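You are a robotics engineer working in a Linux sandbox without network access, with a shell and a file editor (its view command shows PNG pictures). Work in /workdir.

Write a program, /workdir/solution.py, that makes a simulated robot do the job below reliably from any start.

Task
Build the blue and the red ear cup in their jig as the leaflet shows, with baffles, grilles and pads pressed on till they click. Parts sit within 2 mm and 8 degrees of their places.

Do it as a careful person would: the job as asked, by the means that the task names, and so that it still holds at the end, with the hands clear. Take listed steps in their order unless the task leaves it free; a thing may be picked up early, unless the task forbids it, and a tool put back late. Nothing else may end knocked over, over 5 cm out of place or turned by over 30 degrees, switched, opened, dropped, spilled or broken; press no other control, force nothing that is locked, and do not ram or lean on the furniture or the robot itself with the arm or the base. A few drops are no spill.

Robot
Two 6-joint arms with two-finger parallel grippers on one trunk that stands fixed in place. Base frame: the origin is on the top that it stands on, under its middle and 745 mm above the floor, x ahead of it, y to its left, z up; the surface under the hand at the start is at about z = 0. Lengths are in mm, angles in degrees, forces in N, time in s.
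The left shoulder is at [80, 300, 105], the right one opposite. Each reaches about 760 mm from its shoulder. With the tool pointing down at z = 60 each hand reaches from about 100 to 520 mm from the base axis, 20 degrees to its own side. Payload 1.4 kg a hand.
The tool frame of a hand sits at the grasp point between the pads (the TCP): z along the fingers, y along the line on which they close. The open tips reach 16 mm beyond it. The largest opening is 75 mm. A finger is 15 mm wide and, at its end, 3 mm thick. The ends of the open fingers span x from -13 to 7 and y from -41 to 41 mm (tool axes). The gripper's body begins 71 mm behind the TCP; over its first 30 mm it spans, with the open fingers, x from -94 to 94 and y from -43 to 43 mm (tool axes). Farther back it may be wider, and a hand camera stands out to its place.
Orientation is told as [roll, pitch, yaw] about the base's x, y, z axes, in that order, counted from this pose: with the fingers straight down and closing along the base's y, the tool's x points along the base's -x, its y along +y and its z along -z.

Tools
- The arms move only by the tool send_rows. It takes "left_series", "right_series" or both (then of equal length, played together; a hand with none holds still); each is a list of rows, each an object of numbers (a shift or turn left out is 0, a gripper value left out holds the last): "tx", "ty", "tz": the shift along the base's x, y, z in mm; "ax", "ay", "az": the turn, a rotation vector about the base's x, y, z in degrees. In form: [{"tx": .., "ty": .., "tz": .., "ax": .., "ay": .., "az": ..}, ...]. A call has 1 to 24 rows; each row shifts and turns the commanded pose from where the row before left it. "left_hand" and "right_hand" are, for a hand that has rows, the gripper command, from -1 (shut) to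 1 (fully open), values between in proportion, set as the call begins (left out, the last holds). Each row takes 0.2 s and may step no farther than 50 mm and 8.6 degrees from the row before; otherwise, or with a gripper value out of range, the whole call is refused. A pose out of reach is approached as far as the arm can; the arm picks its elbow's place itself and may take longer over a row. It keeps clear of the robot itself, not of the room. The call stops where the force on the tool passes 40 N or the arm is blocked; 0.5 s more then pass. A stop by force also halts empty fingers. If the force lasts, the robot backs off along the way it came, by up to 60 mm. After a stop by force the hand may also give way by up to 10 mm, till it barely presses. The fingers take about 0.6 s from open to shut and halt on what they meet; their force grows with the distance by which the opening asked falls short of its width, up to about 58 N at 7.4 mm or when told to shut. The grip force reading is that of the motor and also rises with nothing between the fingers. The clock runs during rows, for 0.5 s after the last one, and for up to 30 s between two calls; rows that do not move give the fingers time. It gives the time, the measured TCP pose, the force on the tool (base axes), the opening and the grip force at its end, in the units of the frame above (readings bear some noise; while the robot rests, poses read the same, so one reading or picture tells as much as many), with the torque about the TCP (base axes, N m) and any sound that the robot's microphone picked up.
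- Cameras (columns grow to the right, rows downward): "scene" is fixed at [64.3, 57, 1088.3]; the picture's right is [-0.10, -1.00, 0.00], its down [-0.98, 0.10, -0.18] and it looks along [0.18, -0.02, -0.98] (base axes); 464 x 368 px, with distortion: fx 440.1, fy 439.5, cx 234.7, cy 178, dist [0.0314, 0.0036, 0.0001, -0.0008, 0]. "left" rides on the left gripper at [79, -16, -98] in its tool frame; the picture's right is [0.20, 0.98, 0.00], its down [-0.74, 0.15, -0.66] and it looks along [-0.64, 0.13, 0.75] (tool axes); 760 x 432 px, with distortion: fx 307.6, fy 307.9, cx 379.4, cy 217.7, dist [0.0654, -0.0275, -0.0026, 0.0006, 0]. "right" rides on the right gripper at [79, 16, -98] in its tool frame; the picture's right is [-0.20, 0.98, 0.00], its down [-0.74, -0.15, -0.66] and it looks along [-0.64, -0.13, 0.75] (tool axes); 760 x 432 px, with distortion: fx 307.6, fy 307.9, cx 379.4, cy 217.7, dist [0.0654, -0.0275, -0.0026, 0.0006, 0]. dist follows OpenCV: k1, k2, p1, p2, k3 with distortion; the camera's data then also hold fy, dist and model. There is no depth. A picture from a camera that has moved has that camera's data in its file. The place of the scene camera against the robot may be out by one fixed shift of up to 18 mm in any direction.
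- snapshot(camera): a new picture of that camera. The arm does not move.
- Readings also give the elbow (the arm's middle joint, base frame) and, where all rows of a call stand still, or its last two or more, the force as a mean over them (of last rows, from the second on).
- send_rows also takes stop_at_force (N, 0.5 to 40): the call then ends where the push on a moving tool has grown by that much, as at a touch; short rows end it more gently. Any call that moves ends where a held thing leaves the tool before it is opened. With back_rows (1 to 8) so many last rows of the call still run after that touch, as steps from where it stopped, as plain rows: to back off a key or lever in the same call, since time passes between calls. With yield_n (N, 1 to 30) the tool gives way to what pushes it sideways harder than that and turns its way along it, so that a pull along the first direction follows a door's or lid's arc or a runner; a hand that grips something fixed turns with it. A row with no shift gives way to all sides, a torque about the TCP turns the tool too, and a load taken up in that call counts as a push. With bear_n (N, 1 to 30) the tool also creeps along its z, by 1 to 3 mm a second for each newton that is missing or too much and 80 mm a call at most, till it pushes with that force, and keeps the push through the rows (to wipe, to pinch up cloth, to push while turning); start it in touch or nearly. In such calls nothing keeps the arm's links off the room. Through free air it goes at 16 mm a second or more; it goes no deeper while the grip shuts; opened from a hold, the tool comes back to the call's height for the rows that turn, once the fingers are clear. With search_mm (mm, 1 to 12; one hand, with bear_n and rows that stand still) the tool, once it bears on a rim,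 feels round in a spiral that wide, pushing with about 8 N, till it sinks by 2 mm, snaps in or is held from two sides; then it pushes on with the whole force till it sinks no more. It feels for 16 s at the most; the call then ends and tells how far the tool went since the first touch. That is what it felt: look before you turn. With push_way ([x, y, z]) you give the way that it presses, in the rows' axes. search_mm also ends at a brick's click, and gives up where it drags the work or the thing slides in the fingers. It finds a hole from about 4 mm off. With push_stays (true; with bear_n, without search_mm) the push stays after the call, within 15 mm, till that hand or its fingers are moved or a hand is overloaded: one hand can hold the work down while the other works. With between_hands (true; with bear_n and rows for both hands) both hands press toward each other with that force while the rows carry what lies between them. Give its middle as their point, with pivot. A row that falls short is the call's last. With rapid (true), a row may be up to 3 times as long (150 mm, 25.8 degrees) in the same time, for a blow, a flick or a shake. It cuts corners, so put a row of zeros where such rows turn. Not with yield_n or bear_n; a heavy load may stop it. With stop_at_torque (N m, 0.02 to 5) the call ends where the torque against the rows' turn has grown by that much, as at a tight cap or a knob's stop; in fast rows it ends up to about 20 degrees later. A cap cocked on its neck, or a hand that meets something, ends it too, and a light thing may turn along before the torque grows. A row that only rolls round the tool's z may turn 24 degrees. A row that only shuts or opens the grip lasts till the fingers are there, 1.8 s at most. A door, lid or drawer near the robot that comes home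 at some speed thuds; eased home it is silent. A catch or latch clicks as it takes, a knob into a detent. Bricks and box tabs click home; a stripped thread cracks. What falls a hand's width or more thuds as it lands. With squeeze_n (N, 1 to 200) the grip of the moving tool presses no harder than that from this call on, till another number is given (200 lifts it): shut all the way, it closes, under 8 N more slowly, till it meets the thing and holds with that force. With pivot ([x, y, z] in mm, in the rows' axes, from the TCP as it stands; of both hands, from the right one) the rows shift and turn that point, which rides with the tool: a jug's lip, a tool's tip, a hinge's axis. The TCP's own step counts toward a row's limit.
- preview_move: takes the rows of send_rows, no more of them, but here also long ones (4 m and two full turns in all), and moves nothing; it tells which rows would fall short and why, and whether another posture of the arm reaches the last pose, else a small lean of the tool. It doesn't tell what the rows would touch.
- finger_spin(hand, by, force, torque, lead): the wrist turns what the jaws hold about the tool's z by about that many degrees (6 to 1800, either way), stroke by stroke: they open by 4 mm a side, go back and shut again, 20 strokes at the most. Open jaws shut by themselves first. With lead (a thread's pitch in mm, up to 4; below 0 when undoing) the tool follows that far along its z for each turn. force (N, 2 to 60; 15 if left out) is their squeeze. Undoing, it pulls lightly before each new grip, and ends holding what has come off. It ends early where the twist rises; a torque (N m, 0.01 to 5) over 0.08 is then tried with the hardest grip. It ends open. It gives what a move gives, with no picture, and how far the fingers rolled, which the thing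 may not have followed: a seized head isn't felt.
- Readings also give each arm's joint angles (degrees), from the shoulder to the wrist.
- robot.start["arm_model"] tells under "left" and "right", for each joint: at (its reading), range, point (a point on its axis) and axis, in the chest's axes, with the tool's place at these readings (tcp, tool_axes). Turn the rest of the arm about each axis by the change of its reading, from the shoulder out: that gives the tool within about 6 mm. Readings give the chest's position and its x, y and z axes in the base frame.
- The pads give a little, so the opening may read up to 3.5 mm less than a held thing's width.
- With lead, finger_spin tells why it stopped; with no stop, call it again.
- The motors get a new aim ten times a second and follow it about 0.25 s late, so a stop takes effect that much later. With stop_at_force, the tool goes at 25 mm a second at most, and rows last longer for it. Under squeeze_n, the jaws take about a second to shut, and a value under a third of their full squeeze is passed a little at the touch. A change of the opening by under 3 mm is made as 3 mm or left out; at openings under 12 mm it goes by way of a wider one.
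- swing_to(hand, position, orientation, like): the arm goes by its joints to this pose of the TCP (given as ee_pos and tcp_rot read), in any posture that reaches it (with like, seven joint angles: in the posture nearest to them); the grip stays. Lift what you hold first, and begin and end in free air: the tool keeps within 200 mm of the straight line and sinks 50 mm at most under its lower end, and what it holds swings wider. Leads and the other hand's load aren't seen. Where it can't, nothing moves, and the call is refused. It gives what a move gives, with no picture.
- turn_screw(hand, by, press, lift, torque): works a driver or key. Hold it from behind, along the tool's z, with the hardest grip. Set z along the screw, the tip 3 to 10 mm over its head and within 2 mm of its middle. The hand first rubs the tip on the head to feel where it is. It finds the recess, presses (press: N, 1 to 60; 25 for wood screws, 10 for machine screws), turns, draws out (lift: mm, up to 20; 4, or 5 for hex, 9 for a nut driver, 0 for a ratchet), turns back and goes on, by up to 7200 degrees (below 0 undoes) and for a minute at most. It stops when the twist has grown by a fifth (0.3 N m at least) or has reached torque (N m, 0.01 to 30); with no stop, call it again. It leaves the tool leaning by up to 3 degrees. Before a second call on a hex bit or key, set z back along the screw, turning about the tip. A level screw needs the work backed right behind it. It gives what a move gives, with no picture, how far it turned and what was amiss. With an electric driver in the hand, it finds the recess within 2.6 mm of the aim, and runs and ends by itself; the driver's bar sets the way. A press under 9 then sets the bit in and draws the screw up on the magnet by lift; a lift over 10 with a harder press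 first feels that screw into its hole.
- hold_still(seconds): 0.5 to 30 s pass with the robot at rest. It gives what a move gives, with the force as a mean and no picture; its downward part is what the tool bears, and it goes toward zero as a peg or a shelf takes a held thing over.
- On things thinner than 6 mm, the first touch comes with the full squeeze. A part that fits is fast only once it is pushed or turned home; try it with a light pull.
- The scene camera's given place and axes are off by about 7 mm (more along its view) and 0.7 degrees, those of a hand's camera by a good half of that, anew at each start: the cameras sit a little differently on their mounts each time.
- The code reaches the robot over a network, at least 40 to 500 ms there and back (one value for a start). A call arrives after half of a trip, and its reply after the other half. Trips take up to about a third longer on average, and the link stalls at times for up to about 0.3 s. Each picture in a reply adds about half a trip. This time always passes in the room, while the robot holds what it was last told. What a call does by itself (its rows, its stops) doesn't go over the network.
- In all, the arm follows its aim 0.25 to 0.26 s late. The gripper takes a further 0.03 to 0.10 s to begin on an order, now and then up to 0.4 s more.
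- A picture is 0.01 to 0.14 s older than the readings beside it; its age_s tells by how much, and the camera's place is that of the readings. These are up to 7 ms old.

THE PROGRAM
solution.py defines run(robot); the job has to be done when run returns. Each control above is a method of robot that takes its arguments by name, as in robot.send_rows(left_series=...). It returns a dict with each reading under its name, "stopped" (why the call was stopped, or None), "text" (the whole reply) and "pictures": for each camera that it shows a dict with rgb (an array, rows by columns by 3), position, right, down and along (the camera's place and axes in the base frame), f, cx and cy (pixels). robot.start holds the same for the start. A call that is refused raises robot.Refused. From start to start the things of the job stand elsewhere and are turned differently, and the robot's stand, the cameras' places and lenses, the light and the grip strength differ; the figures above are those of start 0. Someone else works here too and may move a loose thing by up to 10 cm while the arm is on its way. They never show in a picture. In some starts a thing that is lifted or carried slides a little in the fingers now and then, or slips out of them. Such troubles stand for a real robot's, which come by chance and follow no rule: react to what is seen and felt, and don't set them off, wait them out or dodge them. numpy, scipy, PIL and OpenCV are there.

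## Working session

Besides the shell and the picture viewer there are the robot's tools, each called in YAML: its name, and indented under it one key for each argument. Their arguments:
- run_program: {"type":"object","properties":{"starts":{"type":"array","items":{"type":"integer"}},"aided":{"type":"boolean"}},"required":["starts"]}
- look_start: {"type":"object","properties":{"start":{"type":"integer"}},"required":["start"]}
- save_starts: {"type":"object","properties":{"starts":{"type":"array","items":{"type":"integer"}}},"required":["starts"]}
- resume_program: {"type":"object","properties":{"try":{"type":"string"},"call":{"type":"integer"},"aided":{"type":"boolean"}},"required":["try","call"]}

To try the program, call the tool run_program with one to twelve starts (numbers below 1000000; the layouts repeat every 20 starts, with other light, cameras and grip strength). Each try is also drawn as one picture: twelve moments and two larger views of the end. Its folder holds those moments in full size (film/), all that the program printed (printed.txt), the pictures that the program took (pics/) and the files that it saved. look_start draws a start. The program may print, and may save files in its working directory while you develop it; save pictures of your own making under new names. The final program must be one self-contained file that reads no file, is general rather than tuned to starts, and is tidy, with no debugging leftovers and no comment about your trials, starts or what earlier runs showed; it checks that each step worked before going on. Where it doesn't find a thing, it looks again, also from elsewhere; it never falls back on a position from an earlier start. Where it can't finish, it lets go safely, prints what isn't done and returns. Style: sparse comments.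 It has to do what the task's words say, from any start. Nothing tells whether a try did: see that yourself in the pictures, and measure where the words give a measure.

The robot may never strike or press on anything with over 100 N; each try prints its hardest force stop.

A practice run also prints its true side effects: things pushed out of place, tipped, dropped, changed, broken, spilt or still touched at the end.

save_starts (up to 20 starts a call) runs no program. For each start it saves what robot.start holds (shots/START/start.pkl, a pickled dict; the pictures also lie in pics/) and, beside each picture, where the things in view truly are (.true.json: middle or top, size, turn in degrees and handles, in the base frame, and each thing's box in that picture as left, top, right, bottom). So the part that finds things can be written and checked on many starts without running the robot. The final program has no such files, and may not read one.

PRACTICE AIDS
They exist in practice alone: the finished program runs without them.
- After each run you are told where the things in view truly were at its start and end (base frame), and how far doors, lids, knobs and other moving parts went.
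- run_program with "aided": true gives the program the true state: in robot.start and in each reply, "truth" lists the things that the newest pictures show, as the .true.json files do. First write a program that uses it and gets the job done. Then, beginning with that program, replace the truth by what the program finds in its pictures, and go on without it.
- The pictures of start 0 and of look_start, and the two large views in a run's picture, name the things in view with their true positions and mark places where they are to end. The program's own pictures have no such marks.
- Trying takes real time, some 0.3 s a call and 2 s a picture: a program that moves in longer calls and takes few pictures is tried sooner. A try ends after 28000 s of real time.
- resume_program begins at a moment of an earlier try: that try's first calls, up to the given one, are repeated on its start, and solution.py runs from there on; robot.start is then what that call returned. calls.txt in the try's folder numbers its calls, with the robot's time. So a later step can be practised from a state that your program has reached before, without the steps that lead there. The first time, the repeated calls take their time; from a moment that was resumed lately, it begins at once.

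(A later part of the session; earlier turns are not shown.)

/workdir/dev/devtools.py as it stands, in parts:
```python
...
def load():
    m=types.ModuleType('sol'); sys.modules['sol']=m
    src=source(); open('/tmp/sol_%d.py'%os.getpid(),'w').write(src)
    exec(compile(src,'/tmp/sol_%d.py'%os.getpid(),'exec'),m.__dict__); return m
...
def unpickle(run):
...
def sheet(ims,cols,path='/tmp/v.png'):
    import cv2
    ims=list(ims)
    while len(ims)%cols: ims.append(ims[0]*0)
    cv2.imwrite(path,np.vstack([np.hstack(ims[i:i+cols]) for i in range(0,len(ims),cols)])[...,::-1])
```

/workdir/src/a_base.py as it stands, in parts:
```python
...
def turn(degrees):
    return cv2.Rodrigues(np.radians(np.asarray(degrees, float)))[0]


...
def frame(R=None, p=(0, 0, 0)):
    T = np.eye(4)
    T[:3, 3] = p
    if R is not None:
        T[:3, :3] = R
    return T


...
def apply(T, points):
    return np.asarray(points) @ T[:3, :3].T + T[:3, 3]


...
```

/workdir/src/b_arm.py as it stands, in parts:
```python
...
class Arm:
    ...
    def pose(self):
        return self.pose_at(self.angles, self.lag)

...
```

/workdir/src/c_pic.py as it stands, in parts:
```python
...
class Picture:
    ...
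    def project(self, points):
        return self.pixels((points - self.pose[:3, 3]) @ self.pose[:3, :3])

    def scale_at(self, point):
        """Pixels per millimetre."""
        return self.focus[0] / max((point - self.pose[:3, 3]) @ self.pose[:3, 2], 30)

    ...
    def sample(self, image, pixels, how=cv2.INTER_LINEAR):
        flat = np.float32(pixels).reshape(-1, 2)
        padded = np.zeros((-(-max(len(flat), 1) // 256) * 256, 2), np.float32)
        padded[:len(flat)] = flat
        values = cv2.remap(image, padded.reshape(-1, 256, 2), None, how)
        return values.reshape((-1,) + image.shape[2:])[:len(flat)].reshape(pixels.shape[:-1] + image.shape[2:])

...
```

```bash
cd /workdir; cat src/j_main.py dev/devtools.py dev/stub.py dev/lg.py dev/z.py dev/tr.py dev/t7.py
```

```text
# ---------------------------------------------------------------- the job

def needed(bench):
    """The (kind, colour) pairs of the parts that are not known yet."""
    wanted = [(kind, colour if kind in ("shell", "baffle") else None) for kind in SEATS for colour in NEST_Y]
    for part in bench.parts + bench.covered:
        wanted.remove((part.kind, part.colour))
    return wanted


def take_stock(bench, pictures, middle=None):
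    """Looks for the unknown parts in these pictures, about a place or on the whole top."""
    half = np.array([150, 150]) if middle is not None else np.array([335, TABLE_HALF])
    middle = middle[:2] if middle is not None else np.array([385, bench.jig[1, 3]])
    found = find_parts(needed(bench), pictures, bench.ground, bench.parts, middle - half, middle + half)
    for part in found:
        bench.ground.account_for(part)
        trace("found", part.kind, part.colour, part.middle.round(1), round(part.tilt), round(part.agreement, 2))  # DEV
    bench.parts += found


def look_about(bench, arm, place):
    """Pictures of a place from several sides."""
    out = place - arm.foot
    distance, bearing = np.hypot(*out[:2]), np.degrees(np.arctan2(out[1], out[0])) * arm.sign
    lean = float(np.clip((distance - 330) / 9, 0, 25))
    taken = []
    for twist, height in ((0, 150), (60, 130), (-60, 130)):
        if bench.visit(arm, np.clip(distance, 200, 400), bearing, height, twist * (1 - lean / 40), lean, gap=0):
            taken.append(arm.look())
    return taken


def search(bench, kind, colour):
    """Looks for a missing part: where it was last seen, then all over the top."""
    def missing():
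        return not loose(bench, kind, colour)

    while bench.lost and missing():
        place = bench.lost.pop()
        arm = min(bench.arms, key=lambda a: np.linalg.norm(place - a.foot))
        bench.park(bench.other(arm))
        take_stock(bench, look_about(bench, arm, place), place)
    if missing():
        pictures = []
        for arm in bench.arms:
            bench.park(bench.other(arm))
            pictures += look_round(bench, arm)
        take_stock(bench, pictures)
    if missing():
        raise Trouble("no %s was found for the %s cup" % (kind, colour))


def loose(bench, kind, colour):
    """The loose parts that would do, those on the cup's side first."""
    return sorted((p for p in bench.parts if p.kind == kind and p.colour in (None, colour) and not p.cup),
                  key=lambda p: -p.middle[1] * NEST_Y[colour])


def nearest_arm(bench, place):
    return min(bench.arms, key=lambda arm: np.linalg.norm(place - arm.foot))


def plan_aside(bench, part, taker):
    """The best move of a part to a free place from which the taker can get it."""
    moves = []
    for arm in bench.arms:
        spots = free_spots(bench, part, [arm, taker or arm])
        moves.append(plan_move(bench, part, arm, lambda hold: spot_poses(arm, part, hold, spots, max(1, part.tilt - 20))))
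    return min(moves, key=lambda move: move.cost)


def move_aside(bench, part, move):
    trace("plan aside", part.kind, part.middle.round(), round(move.cost, 1), move.arm and (move.arm.side, move.hold.azimuth, move.hold.lean, move.goal[:3, 3].round()))  # DEV
    if move.arm is None:
        raise Trouble("a %s can't be got at" % part.kind)
    take(bench, part, move)
    put_down(bench, move.arm, move.goal)


def free_hand(bench, arm):
    """Puts down what the hand still holds."""
    part, hold = arm.held, Hold(arm.held.kind, 0, 0)
    hold.tool, hold.width = inverse(arm.in_hand), arm.width
    hold.lean = np.degrees(np.arctan2(-hold.tool[2, 0], -hold.tool[2, 2]))
    part.pose = arm.pose @ arm.in_hand
    goal = way_down(bench, arm, part, hold, spot_poses(arm, part, hold, free_spots(bench, part, [arm]), 180))[1]
    if goal is None:
        raise Trouble("there is no free place for a " + part.kind)
    put_down(bench, arm, goal)


def advance(bench, kind, colour):
    """Makes one move toward having this kind of part in the cup."""
    for arm in bench.arms:
        if arm.held:
            free_hand(bench, arm)
    if not loose(bench, kind, colour):
        search(bench, kind, colour)
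    seat = seat_of(bench, colour, kind)
    part = loose(bench, kind, colour)[0]
    for other in bench.parts:
        if not other.cup and other is not part and np.linalg.norm((other.middle - seat[:3, 3])[:2]) < NEST_ROOM + other.shape.radius:
            return move_aside(bench, other, plan_aside(bench, other, None))
    move = min((plan_move(bench, part, arm, lambda hold: seat_poses(arm, part, hold, seat)) for arm in bench.arms),
               key=lambda move: move.cost)
    trace("plan", kind, colour, part.middle.round(), round(move.cost, 1), move.arm and (move.arm.side, move.hold.azimuth, move.hold.lean))  # DEV
    if move.cost > 7:
        aside = plan_aside(bench, part, nearest_arm(bench, seat[:3, 3]))
        if aside.cost + 4 < move.cost or move.arm is None:
            return move_aside(bench, part, aside)
    take(bench, part, move)
    put_in(bench, move.arm, colour, move.goal[:3, :3])
    if kind in PRESS_GAPS:
        press(bench, move.arm, part, colour)
    part.cup, part.pose = colour, frame(move.goal[:3, :3], seat[:3, 3])
    if kind == "baffle":
        in_cup(bench, colour, "shell").shape = CLOSED_CUP
        bench.covered += [p for p in bench.parts if p.cup == colour and p.kind != "shell"]
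        bench.parts = [p for p in bench.parts if p not in bench.covered]


def recover(bench, trouble):
    """Takes the hands up and forgets the parts that are lost."""
    lost = [trouble.part] if isinstance(trouble, Lost) else []
    for arm in bench.arms:
        if arm.held and not gripping(arm):
            arm.held.pose = arm.pose @ arm.in_hand
            lost.append(arm.held)
            arm.held = None
            arm.fingers(min(max(arm.gap, arm.width if arm.pose[2, 3] < 45 else 0) + LET_GO, FULL_GAP), rest=4)
        if arm.pose[2, 3] < 75:
            arm.run(arm.sweep(arm.angles, bench.raised(arm, arm.angles, 80 - arm.pose[2, 3])), rest=2)
    for part in lost:
        if part in bench.parts:
            bench.parts.remove(part)
            bench.lost.append(part.middle)


def survey(bench):
    for arm in bench.arms:
        arm.move(shifted(arm.pose, [-130, 0, 35]))
    for arm in bench.arms:
        bench.park(bench.other(arm))
        get_bearings(bench, arm)
        bench.pictures += look_round(bench, arm)
    bench.ground = Ground(bench.jig, bench.pictures)
    take_stock(bench, bench.pictures)


def build(bench, kind, colour):
    for attempt in range(12):
        try:
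            advance(bench, kind, colour)
        except Trouble as trouble:
            print("Trying again:", trouble)
            trace("TROUBLE", trouble)  # DEV
            recover(bench, trouble)
        if any(p.kind == kind and p.cup == colour for p in bench.parts + bench.covered):
            return
    raise Trouble("the %s of the %s cup could not be fitted" % (kind, colour))


def run(robot):
    bench = Bench(robot)
    trace("bench", bench)  # DEV
    steps = [(kind, colour) for kind in SEATS for colour in NEST_Y]
    try:
        survey(bench)
        while steps:
            build(bench, *steps[0])
            steps.pop(0)
        print("Both cups are built.")
    except (Trouble, robot.Refused) as trouble:
        print("Stopped: %s. Not done: %s." % (trouble, ", ".join("%s %s" % step[::-1] for step in steps)))
    for arm in bench.arms:
        bench.park(arm)
import numpy as np, pickle, time, glob, os, sys, types
def source(dev=True):
    s=''.join(open(f).read() for f in sorted(glob.glob('/workdir/src/[a-z]_*.py')))
    if not dev: s=''.join(l for l in s.splitlines(True) if not l.rstrip().endswith('# DEV'))
    return s
def load():
    m=types.ModuleType('sol'); sys.modules['sol']=m
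    src=source(); open('/tmp/sol_%d.py'%os.getpid(),'w').write(src)
    exec(compile(src,'/tmp/sol_%d.py'%os.getpid(),'exec'),m.__dict__); return m
class Rec:
    def __init__(s,m,robot):
        s.m=m; s.robot=robot; s.f=open('log.txt','w',buffering=1); s.t0=time.time(); s.pics=[]; s.sends=[]; s.sights=[]; m.trace=s; s.n=0; s.truth=None
        np.set_printoptions(precision=2,suppress=True,linewidth=220)
        s.truths=[]; snap=robot.snapshot
        def snapshot(**k):
            r=snap(**k); s.truths.append(r.get('truth')); return r
        robot.snapshot=snapshot
    def __call__(s,kind,*a):
        if kind=='bench': s.bench=a[0]; return
        if kind=='picture':
            p,d=a; p.index=len(s.pics); s.pics.append(p); s.f.write(f'  pic {p.index} {p.arm.side}\n'); return
        if kind=='sight':
            part,p,step=a; s.sights.append((p.index,part.kind,part.colour,s.m.inverse(p.pose)@part.pose,part.agreement))
            T=[t for t in s.truths[p.index] or [] if KIND.get(t['name'])==part.kind]
            t=T and min(T,key=lambda t:np.linalg.norm(t['centre']-part.middle))
            s.f.write(f"  sight {part.kind} pic {p.index} agr {part.agreement:.2f} at {part.middle.round(1)} tilt {part.tilt:.1f} moved {step[:3].round(1)}"+(f" TRUE {t['centre']} t{t['tilt']} y{t['yaw']}" if t else '')+"\n"); return
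        if kind=='send':
            arm,aims,before,r,o=a; s.n+=1
            ex=[l for l in r['text'].split('\n') if not l.startswith(('left_','right_','chest','time_s')) and 'joints allow' not in l]
            s.truth=r.get('truth',s.truth)
            s.sends.append((arm.side,aims[-1],before,arm.angles,arm.force,arm.moment,r['time_s']))
            T=arm.pose
            s.f.write(f"    {r['time_s']:.0f}s {arm.side[0]} n{len(aims)} tip {(T[:3,3]+16*T[:3,2]).round(1)} F {arm.force} gap {arm.gap} {o if o else ''} {ex if ex else ''}\n"); return
        s.f.write(f'[{time.time()-s.t0:.0f}] '+kind+' '+' '.join(str(x) for x in a)+'\n')
    def save(s,bench,**more):
        for a in bench.arms: a.robot=None
        r=bench.robot; bench.robot=None
        for p in s.pics:
            for k in('free','cache'): p.__dict__.pop(k,None)
        pickle.dump(dict(bench=bench,pics=s.pics,sends=s.sends,sights=s.sights,truths=s.truths,start={k:v for k,v in s.robot.start.items()},**more),open('data.pkl','wb'))
def unpickle(run):
    d=pickle.load(open(f'/workdir/runs/{run}/data.pkl','rb'))
    m=sys.modules['sol']; b=d['bench']
    for p in d['pics']:
        if not hasattr(p,'lag'): p.lag=p.slack*m.LAG
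    if len(b.arms[0].errors)==26:
        for arm in b.arms: arm.gains=np.ones(3,np.float32); e=arm.errors; arm.errors=np.r_[e[:12],np.zeros(10),e[20:25]]
        b.jig=m.calibrate(b.arms,d['pics'],b.jig)
        for arm in b.arms: m.balance_colours(arm,[p for p in d['pics'] if p.arm is arm and p.jig_view is not None],b.jig)
    for p in d['pics']: p.free=p.free_of_hand()
    return d
KIND={'cup shell':'shell','lamp lens':'lens','round lamp board':'board','speaker driver':'driver','baffle ring':'baffle','speaker grille':'grille','ear pad':'pad'}
def truth_parts(m,truth):
    out=[]; seen={}
    for t in truth:
        k=KIND.get(t['name'])
        if k is None: continue
        n=seen[k]=seen.get(k,-1)+1
        p=m.Part(k,('blue','red')[n%2] if k in('shell','baffle') else None,m.frame(m.turn([0,0,t['yaw']]),np.array(t['centre'])-[0,0,m.SHAPES[k].height/2]))
        if t['tilt']==0: p.pose[2,3]=t['foot_top_z'][0]
        p.t=t; out.append(p)
    return out
def layout_truth(n):
    import json
    return (lambda d:d if isinstance(d,list) else d['things'])(json.load(open(f'/workdir/shots/{n%20}/pics/000_scene.true.json')))
def overlay(m,pic,part,size=300,half=None,gamma=.7,others=()):
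    import cv2
    c=pic.project(part.middle); h=half or (part.shape.radius+7)*pic.scale_at(part.middle)*1.15; k=size/2/h
    im=cv2.warpAffine(pic.raw,np.array([[k,0,size/2-k*c[0]],[0,k,size/2-k*c[1]]]),(size,size),flags=cv2.INTER_CUBIC)
    im=((im/255.)**gamma*255).astype(np.uint8)
    f=part.match(pic,part.pose,1.5,others)
    for q,e,w in zip(pic.project(m.apply(part.pose,f[:,:3])),f[:,6],f[:,7]):
        cv2.circle(im,tuple(np.int32((k*(q-c)+size/2)*4)),5,(255,255,0) if w>.3 and abs(e)<.9 else (255,0,255),-1,cv2.LINE_AA,2)
    return im
def sheet(ims,cols,path='/tmp/v.png'):
    import cv2
    ims=list(ims)
    while len(ims)%cols: ims.append(ims[0]*0)
    cv2.imwrite(path,np.vstack([np.hstack(ims[i:i+cols]) for i in range(0,len(ims),cols)])[...,::-1])
import sys; sys.path.insert(0,'/workdir/dev')
import devtools, traceback
def run(robot):
    m=devtools.load(); rec=devtools.Rec(m,robot)
    try: m.run(robot)
    except Exception: rec('EXC',traceback.format_exc()); print('EXC')
    rec.save(rec.bench)
"""lg.py RUN [-a] [-k PATTERN] [-f FROM] [-n LINES]: the log after the survey"""
import sys,glob,re,argparse
ap=argparse.ArgumentParser(); ap.add_argument('run'); ap.add_argument('-a',action='store_true'); ap.add_argument('-k'); ap.add_argument('-x'); ap.add_argument('-f',default=r'\] plan'); ap.add_argument('-n',type=int,default=150); ap.add_argument('-w',type=int,default=170); ap.add_argument('-b',type=int,default=0)
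o=ap.parse_args()
L=open(sorted(glob.glob(f'/workdir/runs/*{o.run}'))[-1]+'/log.txt').read().split('\n')
L=[re.sub(r' +',' ',l).replace('[ ','[') if l.startswith('[') else l for l in L]
i=next(i for i,l in enumerate(L) if re.search(o.f,l)); n=0
for l in L[max(i-o.b,0):]:
    if l.startswith('  pic'): continue
    if o.k:
        if not re.search(o.k,l): continue
    elif not o.a and (re.match(r'    \d+s ',l) and "['" not in l and '["' not in l or re.search(r'\] (go|settle) ',l)): continue
    if o.x and re.search(o.x,l): continue
    l=re.sub(r'np\.(int64|float64)','',l); l=re.sub(r'(\.\d\d)\d+',r'\1',l); l=re.sub(r' +',' ',l).replace('[ ','[').replace(' ]',']'); l=re.sub(r'^\[\d+\] ','',l)
    print(l[:o.w]); n+=1
    if n>=o.n: break
"""z.py RUN idx[:kind].. : zoomed views about the fingertips, with the fitted part of that picture"""
import sys; sys.path.insert(0,'/workdir/dev')
import devtools as D, numpy as np, cv2, glob, os
m=D.load(); run=os.path.basename(sorted(glob.glob(f'/workdir/runs/*{sys.argv[1]}'))[-1]); d=D.unpickle(run); P=d['pics']; ims=[]; S=int(os.environ.get('S',400)); H=float(os.environ.get('H',95))
for a in sys.argv[2:]:
    i,_,kind=a.partition(':'); p=P[int(i)]; s=[s for s in d['sights'] if s[0]==int(i) and s[1]==kind]
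    if s:
        s=max(s,key=lambda s:s[4]); part=m.Part(s[1],s[2],p.pose@s[3]); im=D.overlay(m,p,part,S,H)
    else:
        c=p.pixels(m.apply(m.inverse(p.arm.mount),[0,0,22.])); k=S/2/H
        im=cv2.warpAffine(p.raw,np.array([[k,0,S/2-k*c[0]],[0,k,S/2-k*c[1]]]),(S,S),flags=cv2.INTER_CUBIC); im=((im/255.)**.7*255).astype(np.uint8)
    cv2.putText(im,a,(4,16),0,.55,(255,255,255),2); ims.append(im)
D.sheet(ims,min(len(ims),int(os.environ.get('C',4))))
"""tr.py RUN x y [from to]: true things near a place, whenever they change"""
import sys,glob,pickle; sys.path.insert(0,'/workdir/dev')
import devtools as D, numpy as np
m=D.load(); d=pickle.load(open(sorted(glob.glob(f'/workdir/runs/*{sys.argv[1]}'))[-1]+'/data.pkl','rb')); xy=np.array(sys.argv[2:4],float); lo,hi=(map(int,sys.argv[4:6]) if len(sys.argv)>4 else (0,9999)); last={}
for i,T in enumerate(d['truths']):
    out=[]
    for t in T or []:
        if t['name'] in D.KIND and np.linalg.norm(t['centre'][:2]-xy)<25:
            k=D.KIND[t['name']]; s=f"{k} {[int(v) for v in t['centre']]} t{t['tilt']} y{t['yaw']:.0f} z{t['foot_top_z']}"
            if last.get(k)!=s: out.append(s)
            last[k]=s
    if out and lo<=i<=hi: print(i,' | '.join(out))
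import sys; sys.path.insert(0,'/workdir/dev')
import devtools as D, numpy as np, cv2, time
np.set_printoptions(precision=1,suppress=True,linewidth=220)
m=D.load(); ims=[]; verbose='-v' in sys.argv
for run in [a for a in sys.argv[1:] if a[0]!='-']:
    d=D.unpickle(run); b=d['bench']; P=d['pics']; n=int(run.split('start')[1]); L=[]
    m.trace=lambda *a: L.append(a)
    for arm in b.arms:
        arm.gains=np.ones(3,np.float32); m.balance_colours(arm,[p for p in P if p.arm is arm and p.jig_view is not None],b.jig)
    t0=time.time(); g=m.Ground(b.jig,P); t1=time.time()
    wanted=[(k,c if k in('shell','baffle') else None) for k in m.SHAPES for c in('blue','red')]
    found=m.find_parts(wanted,P,g,[],(50,b.jig[1,3]-600),(720,b.jig[1,3]+600)); print(run,'times %.0f %.0f'%(t1-t0,time.time()-t1),len(found),L[0])
    if verbose:
        for a in L: print('   ',*a)
    T=D.truth_parts(m,D.layout_truth(n))
    for p in found:
        t=min([t for t in T if t.kind==p.kind],key=lambda t:np.linalg.norm(t.t['centre']-p.middle)); e=p.middle-t.t['centre']
        bad=np.linalg.norm(e)>4 or abs(p.tilt-t.t['tilt'])>8
        print('  BAD' if bad else '     ',p.kind,'%.2f'%p.agreement,e,round(p.tilt),t.t['tilt'],p.middle if bad else '',end='\n' if bad else '')
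    print()
    im=cv2.applyColorMap(np.uint8(np.clip(np.sqrt(g.fixed)*20,0,255)),cv2.COLORMAP_JET); im[g.unknown&(g.fixed<30)]=255
    ims.append(im[::-1,::-1])
D.sheet(ims,2)
```

```bash
cd /workdir; ls runs; ls runs/003_start0/pics | head -80; cat shots/0/pics/000_scene.true.json | head -c 5000
```

```text
002_start1
003_start0
004_start0
005_start0
006_start0
006_start4
007_start4
008_start4
009_start4
010_start4
011_start0
012_start21
012_start22
012_start23
012_start26
012_start35
012_start38
013_start21
014_start21
015_start21
016_start21
017_start21
018_start21
018_start22
019_start22
000_left.json
000_left.png
000_right.json
000_right.png
000_scene.json
000_scene.png
002_left.json
002_left.png
004_left.json
004_left.png
006_left.json
006_left.png
009_left.json
009_left.png
011_left.json
011_left.png
013_left.json
013_left.png
016_left.json
016_left.png
018_left.json
018_left.png
021_right.json
021_right.png
023_right.json
023_right.png
025_right.json
025_right.png
027_right.json
027_right.png
028_scene.json
028_scene.png
{"time_s": 0.0, "things": [{"name": "cup shell", "centre": [413.0, 142.0, 18.0], "size": [56.0, 56.0, 24.0], "yaw": -28.0, "tilt": 0, "foot_top_z": [6.0, 30.0], "box": [176, 100, 199, 123]}, {"name": "lamp lens", "centre": [306.0, -36.0, 13.0], "size": [18.0, 18.0, 11.0], "yaw": -8.0, "tilt": 0, "foot_top_z": [8.0, 19.0], "box": [259, 143, 266, 151]}, {"name": "round lamp board", "centre": [463.0, 285.0, 7.0], "size": [30.0, 30.0, 14.0], "yaw": 18.0, "tilt": 0, "foot_top_z": [0.0, 14.0], "box": [126, 95, 131, 105]}, {"name": "speaker driver", "centre": [220.0, 249.0, 6.0], "size": [40.0, 40.0, 12.0], "yaw": 97.0, "tilt": 0, "foot_top_z": [0.0, 12.0], "box": [142, 184, 159, 200]}, {"name": "cup shell", "centre": [524.0, -395.0, 12.0], "size": [56.0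, 56.0, 24.0], "yaw": 29.0, "tilt": 0, "foot_top_z": [0.0, 24.0]}, {"name": "lamp lens", "centre": [448.0, -256.0, 8.0], "size": [18.0, 18.0, 11.0], "yaw": 19.0, "tilt": 43, "foot_top_z": [-4.0, 19.0], "box": [339, 83, 346, 89]}, {"name": "round lamp board", "centre": [423.0, -203.0, 13.0], "size": [30.0, 30.0, 14.0], "yaw": -57.0, "tilt": 0, "foot_top_z": [6.0, 20.0], "box": [317, 92, 329, 103]}, {"name": "speaker driver", "centre": [431.0, -46.0, 6.0], "size": [40.0, 40.0, 12.0], "yaw": -120.0, "tilt": 0, "foot_top_z": [0.0, 12.0], "box": [254, 92, 269, 108]}, {"name": "baffle ring", "centre": [399.0, 310.0, 18.0], "size": [56.0, 56.0, 8.0], "yaw": -90.0, "tilt": 0, "foot_top_z": [14.0, 22.0], "box": [112, 112, 133, 134]}, {"name": "speaker grille", "centre": [328.0, 250.0, 11.0], "size": [45.0, 45.0, 8.0], "yaw": -102.0, "tilt": 4, "foot_top_z": [6.0, 17.0], "box": [138, 140, 156, 158]}, {"name": "ear pad", "centre": [445.0, 28.0, 8.0], "size": [58.0, 58.0, 17.0], "yaw": -92.0, "tilt": 0, "foot_top_z": [0.0, 17.0], "box": [221, 86, 243, 109]}, {"name": "baffle ring", "centre": [399.0, -380.0, 18.0], "size": [56.0, 56.0, 8.0], "yaw": -90.0, "tilt": 0, "foot_top_z": [14.0, 22.0], "box": [383, 87, 406, 110]}, {"name": "speaker grille", "centre": [373.0, -276.0, 10.0], "size": [45.0, 45.0, 8.0], "yaw": -75.0, "tilt": 0, "foot_top_z": [6.0, 14.0], "box": [344, 105, 363, 122]}, {"name": "ear pad", "centre": [420.0, -128.0, 8.0], "size": [58.0, 58.0, 17.0], "yaw": 64.0, "tilt": 0, "foot_top_z": [0.0, 17.0], "box": [282, 90, 305, 112]}, {"name": "small pad carton", "centre": [657.0, 445.0, 50.0], "size": [180.0, 130.0, 100.0], "yaw": -92.0, "tilt": 0, "foot_top_z": [0.0, 100.0], "box": [14, -11, 96, 60]}, {"name": "small driver carton", "centre": [657.0, -505.0, 50.0], "size":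 [180.0, 130.0, 100.0], "yaw": -95.0, "tilt": 0, "foot_top_z": [0.0, 100.0], "box": [411, -16, 475, 26]}]}
```

View /workdir/runs/003_start0/pics/025_right.png

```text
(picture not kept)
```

```bash
cd /workdir; python3 -c "
import cv2,numpy as np
ims=[cv2.imread(f'runs/003_start0/pics/0{i}_right.png')[::-1,::-1] for i in (21,23,27)]+[cv2.imread(f'runs/003_start0/pics/0{i}_left.png')[::-1,::-1] for i in (16,)]
cv2.imwrite('/tmp/v.png',np.vstack([np.hstack(ims[:2]),np.hstack(ims[2:])]))
"; cat dev/marks.py; ls start0 start0/pics
```

```text
import sys; sys.path.insert(0,'/workdir/dev')
import devtools as D, numpy as np, time, copy, pickle
m=D.load()
for run in sys.argv[1:]:
    d=D.unpickle(run); b=d['bench']; P=d['pics']
    print(b.jig[:3,3].round(1),[a.errors.round(1) for a in b.arms])
    parts=D.truth_parts(m,D.layout_truth(int(run.split('start')[1]))); res=[]
    for ip,part in enumerate(parts):
        if part.t['tilt']>0: continue
        for p in P:
            px=p.project(m.apply(part.pose,m.ring(part.shape.radius+5,5,12))); ray=m.unit(p.pose[:3,3]-part.middle)
            if not p.shows(px).all() or p.scale_at(part.middle)<.9 or ray[2]<.42 or -ray@p.pose[:3,2]<.6: continue
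            best=None
            for dv in [(0,0),(4,0),(-4,0),(0,4),(0,-4)]:
                q=copy.copy(part); q.pose=m.shifted(part.pose,[*dv,0])
                share=q.fit([p],(4,3,2,1,1),[20,20,1,.5,.5,5],slack=.01).agreement; info=n=0
                if best is None or share>best[0]: best=(share,q,info,n)
                if share>.7: break
            share,q,info,n=best
            res.append((ip,p.index,share,m.inverse(p.pose)@q.pose))
    E=np.array([(P[i].pose@s)[:3,3]-parts[ip].pose[:3,3] for ip,i,sh,s in res if sh>.55]); print('  err',E.mean(0).round(2),E.std(0).round(2))
    pickle.dump((b,parts,res,P),open(f'/tmp/marks_{run}.pkl','wb')); print(run,len(res),sum(r[2]>.5 for r in res))
start0:
pics

start0/pics:
000_left.json
000_left.png
000_right.json
000_right.png
000_scene.json
000_scene.png
```

View /tmp/v.png

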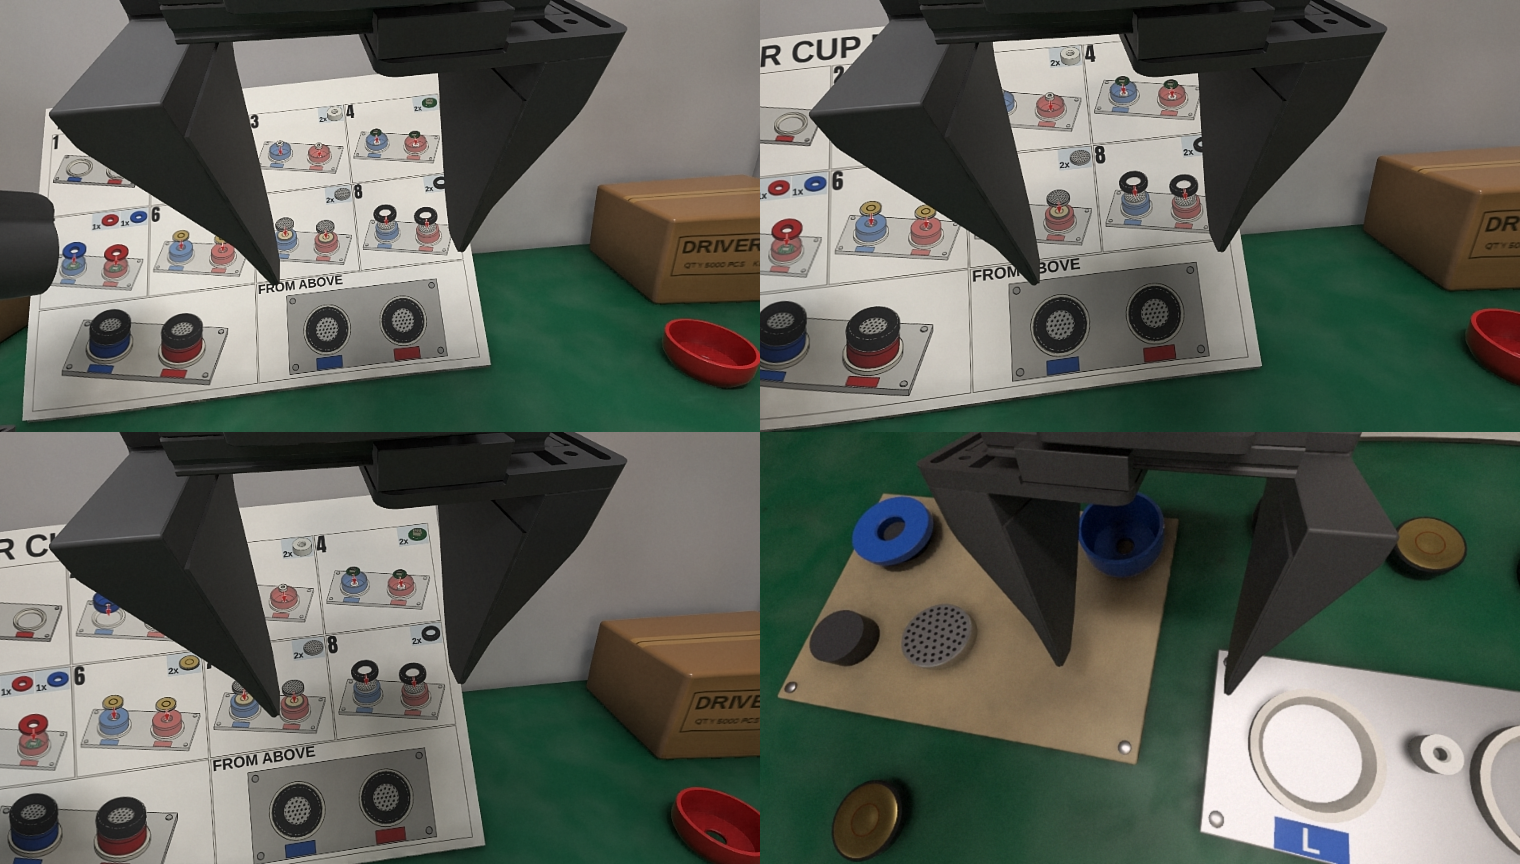

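```bash
cd /workdir; python3 -c "
import cv2,numpy as np
def z(f,x,y,h=32):
    im=cv2.imread(f'runs/003_start0/pics/{f}.png')[::-1,::-1]
    return cv2.resize(im[y-h:y+h,x-h:x+h],(450,450),interpolation=cv2.INTER_CUBIC)
a=[z('023_right',362,88,20),z('023_right',412,92,20),z('027_right',417,104,16)]
b=[z('027_right',354,148,20),z('027_right',401,152,20),z('027_right',33,308,24)]
cv2.imwrite('/tmp/v.png',np.vstack([np.hstack(a),np.hstack(b)]))
"
```

```text
(no output)
```

View /tmp/v.png

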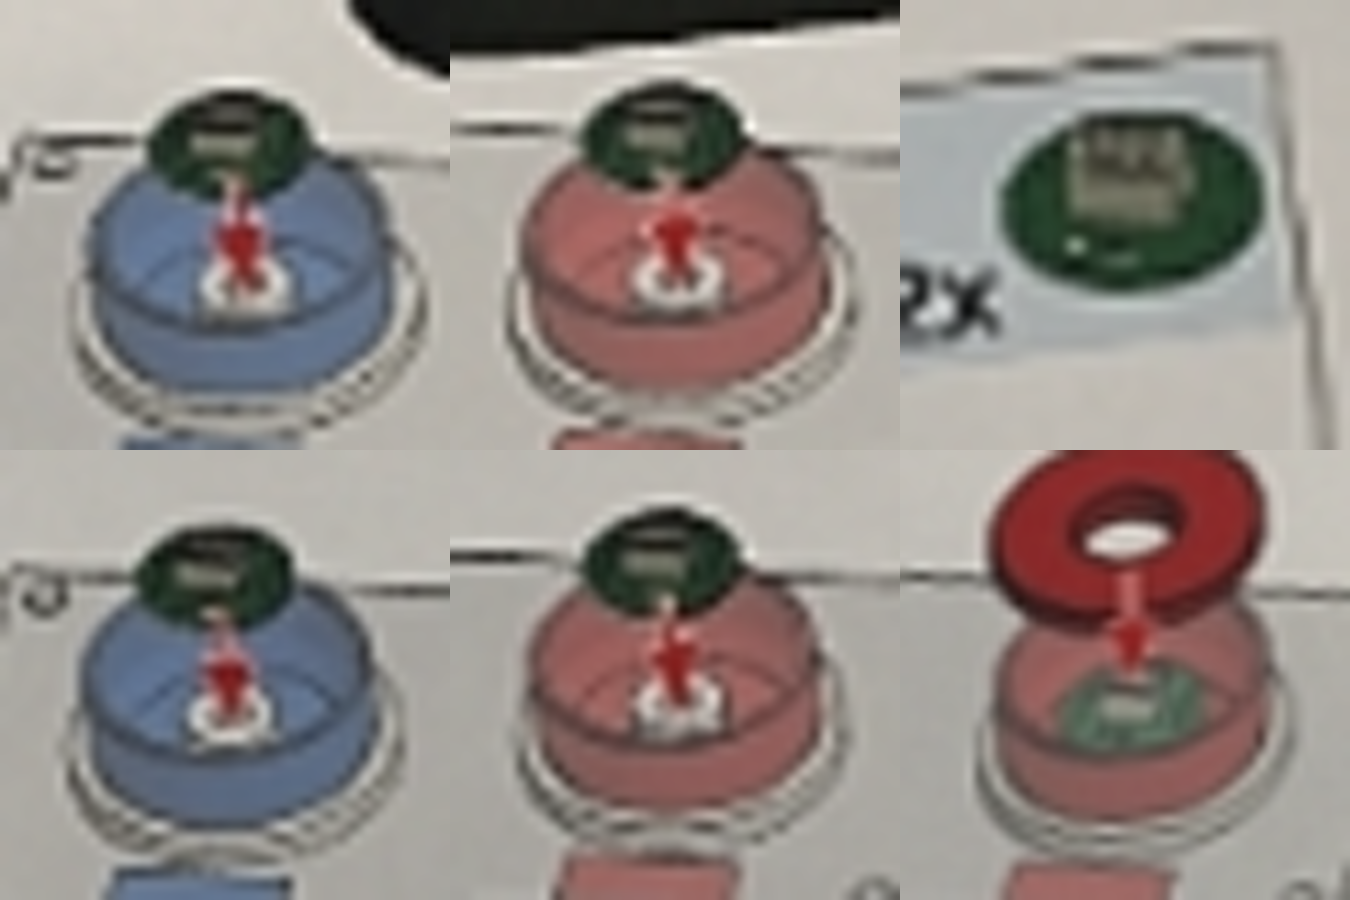

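```bash
cd /workdir; grep -n "sight board" runs/018_start21/log.txt | awk '{print $5,$7,$(NF-1),$NF}' | tr '\n' ';'; echo; python3 - <<'E'
import sys; sys.path.insert(0,'/workdir/dev')
import devtools as D, numpy as np, cv2
m=D.load(); d=D.unpickle('018_start21'); P=d['pics']; ims=[]; seen=set()
for i,kind,col,T,agr in d['sights']:
    if kind!='board' or i in seen or agr<.45: continue
    seen.add(i); p=P[i]; pose=p.pose@T
    g=np.arange(-17,17,.125); pts=np.stack(np.broadcast_arrays(g[None,:],-g[:,None],6.5),-1)
    t=min([t for t in d['truths'][i] if t['name']=='round lamp board'],key=lambda t:np.linalg.norm(t['centre']-pose[:3,3]))
    yaw=np.degrees(np.arctan2(pose[1,0],pose[0,0]))
    if abs((yaw-t['yaw']+180)%360-180)>90: pose=pose@m.frame(m.turn([0,0,180]))
    im=p.sample(p.raw,p.project(m.apply(pose,pts)),cv2.INTER_CUBIC); im=np.ascontiguousarray(((im/255.)**.7*255).astype(np.uint8))
    cv2.putText(im,f"{i} {t['yaw']:.0f} {p.scale_at(pose[:3,3]):.1f}",(4,16),0,.55,(255,255,0),2); ims.append(im)
D.sheet(ims[:20],5)
E
```

```text
77 0.81 t0 y-112.0;78 0.71 t0 y-112.0;79 0.75 t0 y-115.0;80 0.60 t1 y-91.0;81 0.45 t1 y-90.0;81 0.51 t1 y-90.0;81 0.45 t1 y-90.0;81 0.59 t1 y-90.0;81 0.22 t1 y-90.0;81 0.36 t1 y-90.0;82 0.55 t1 y-89.0;82 0.57 t1 y-89.0;82 0.51 t1 y-89.0;82 0.51 t1 y-89.0;82 0.45 t1 y-89.0;82 0.26 t1 y-89.0;83 0.53 t1 y-88.0;83 0.58 t1 y-88.0;83 0.45 t1 y-88.0;83 0.53 t1 y-88.0;83 0.41 t1 y-88.0;83 0.23 t1 y-88.0;84 0.60 t1 y-89.0;85 0.45 t1 y-88.0;85 0.48 t1 y-88.0;85 0.27 t1 y-88.0;85 0.39 t1 y-88.0;85 0.43 t1 y-88.0;85 0.32 t1 y-88.0;86 0.52 t1 y-88.0;86 0.54 t1 y-88.0;86 0.51 t1 y-88.0;86 0.52 t1 y-88.0;86 0.49 t1 y-88.0;86 0.24 t1 y-88.0;87 0.55 t1 y-90.0;88 0.54 t2 y-89.0;88 0.54 t2 y-89.0;88 0.51 t2 y-89.0;88 0.49 t2 y-89.0;88 0.35 t2 y-89.0;88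 0.30 t2 y-89.0;89 0.57 t2 y-89.0;90 0.48 t2 y-88.0;90 0.49 t2 y-88.0;90 0.53 t2 y-88.0;90 0.42 t2 y-88.0;90 0.49 t2 y-88.0;90 0.33 t2 y-88.0;91 0.52 t0 y-88.0;92 0.68 t0 y-64.0;93 0.74 t0 y-64.0;94 0.56 t1 y-63.0;95 0.63 t1 y-90.0;96 0.54 t1 y-90.0;96 0.61 t1 y-90.0;96 0.46 t1 y-90.0;96 0.63 t1 y-90.0;96 0.34 t1 y-90.0;96 0.32 t1 y-90.0;97 0.62 t0 y-90.0;98 0.57 t3 y-90.0;99 0.59 t3 y-90.0;100 0.61 t3 y-91.0;101 0.59 t3 y-91.0;102 0.59 t4 y-91.0;103 0.54 t6 y-91.0;103 0.54 t6 y-91.0;103 0.57 t6 y-91.0;103 0.58 t6 y-91.0;103 0.45 t6 y-91.0;103 0.28 t6 y-91.0;104 0.62 t5 y-91.0;105 0.60 t5 y-91.0;106 0.58 t5 y-92.0;107 0.61 t5 y-92.0;108 0.52 t7 y-92.0;108 0.53 t7 y-92.0;108 0.52 t7 y-92.0;108 0.25 t7 y-92.0;108 0.52 t7 y-92.0;108 0.47 t7 y-92.0;109 0.60 t7 y-92.0;110 0.58 t6 y-93.0;111 0.61 t7 y-93.0;112 0.63 t6 y-92.0;113 0.53 t9 y-92.0;113 0.56 t9 y-92.0;113 0.60 t9 y-92.0;113 0.33 t9 y-92.0;113 0.48 t9 y-92.0;113 0.29 t9 y-92.0;114 0.63 t8 y-92.0;115 0.62 t9 y-91.0;116 0.37 t9 y-91.0;116 0.55 t9 y-91.0;116 0.51 t9 y-91.0;116 0.54 t9 y-91.0;116 0.30 t9 y-91.0;116 0.41 t9 y-91.0;117 0.63 t9 y-90.0;118 0.68 t11 y-90.0;119 0.69 t11 y-90.0;120 0.69 t11 y-89.0;121 0.72 t11 y-89.0;122 0.69 t10 y-89.0;123 0.76 t13 y-88.0;124 0.58 t3 y-28.0;125 0.81 t0 y-28.0;126 0.83 t0 y-28.0;127 0.73 t0 y-28.0;128 0.40 t1 y-25.0;128 0.50 t1 y-25.0;128 0.55 t1 y-25.0;128 0.63 t1 y-25.0;128 0.44 t1 y-25.0;128 0.32 t1 y-25.0;129 0.40 t10 y-89.0;129 0.51 t10 y-89.0;129 0.56 t10 y-89.0;129 0.29 t10 y-89.0;129 0.54 t10 y-89.0;129 0.42 t10 y-89.0;130 0.65 t0 y-90.0;131 0.64 t1 y-91.0;132 0.67 t1 y-90.0;133 0.60 t2 y-91.0;134 0.77 t0 y-91.0;
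```

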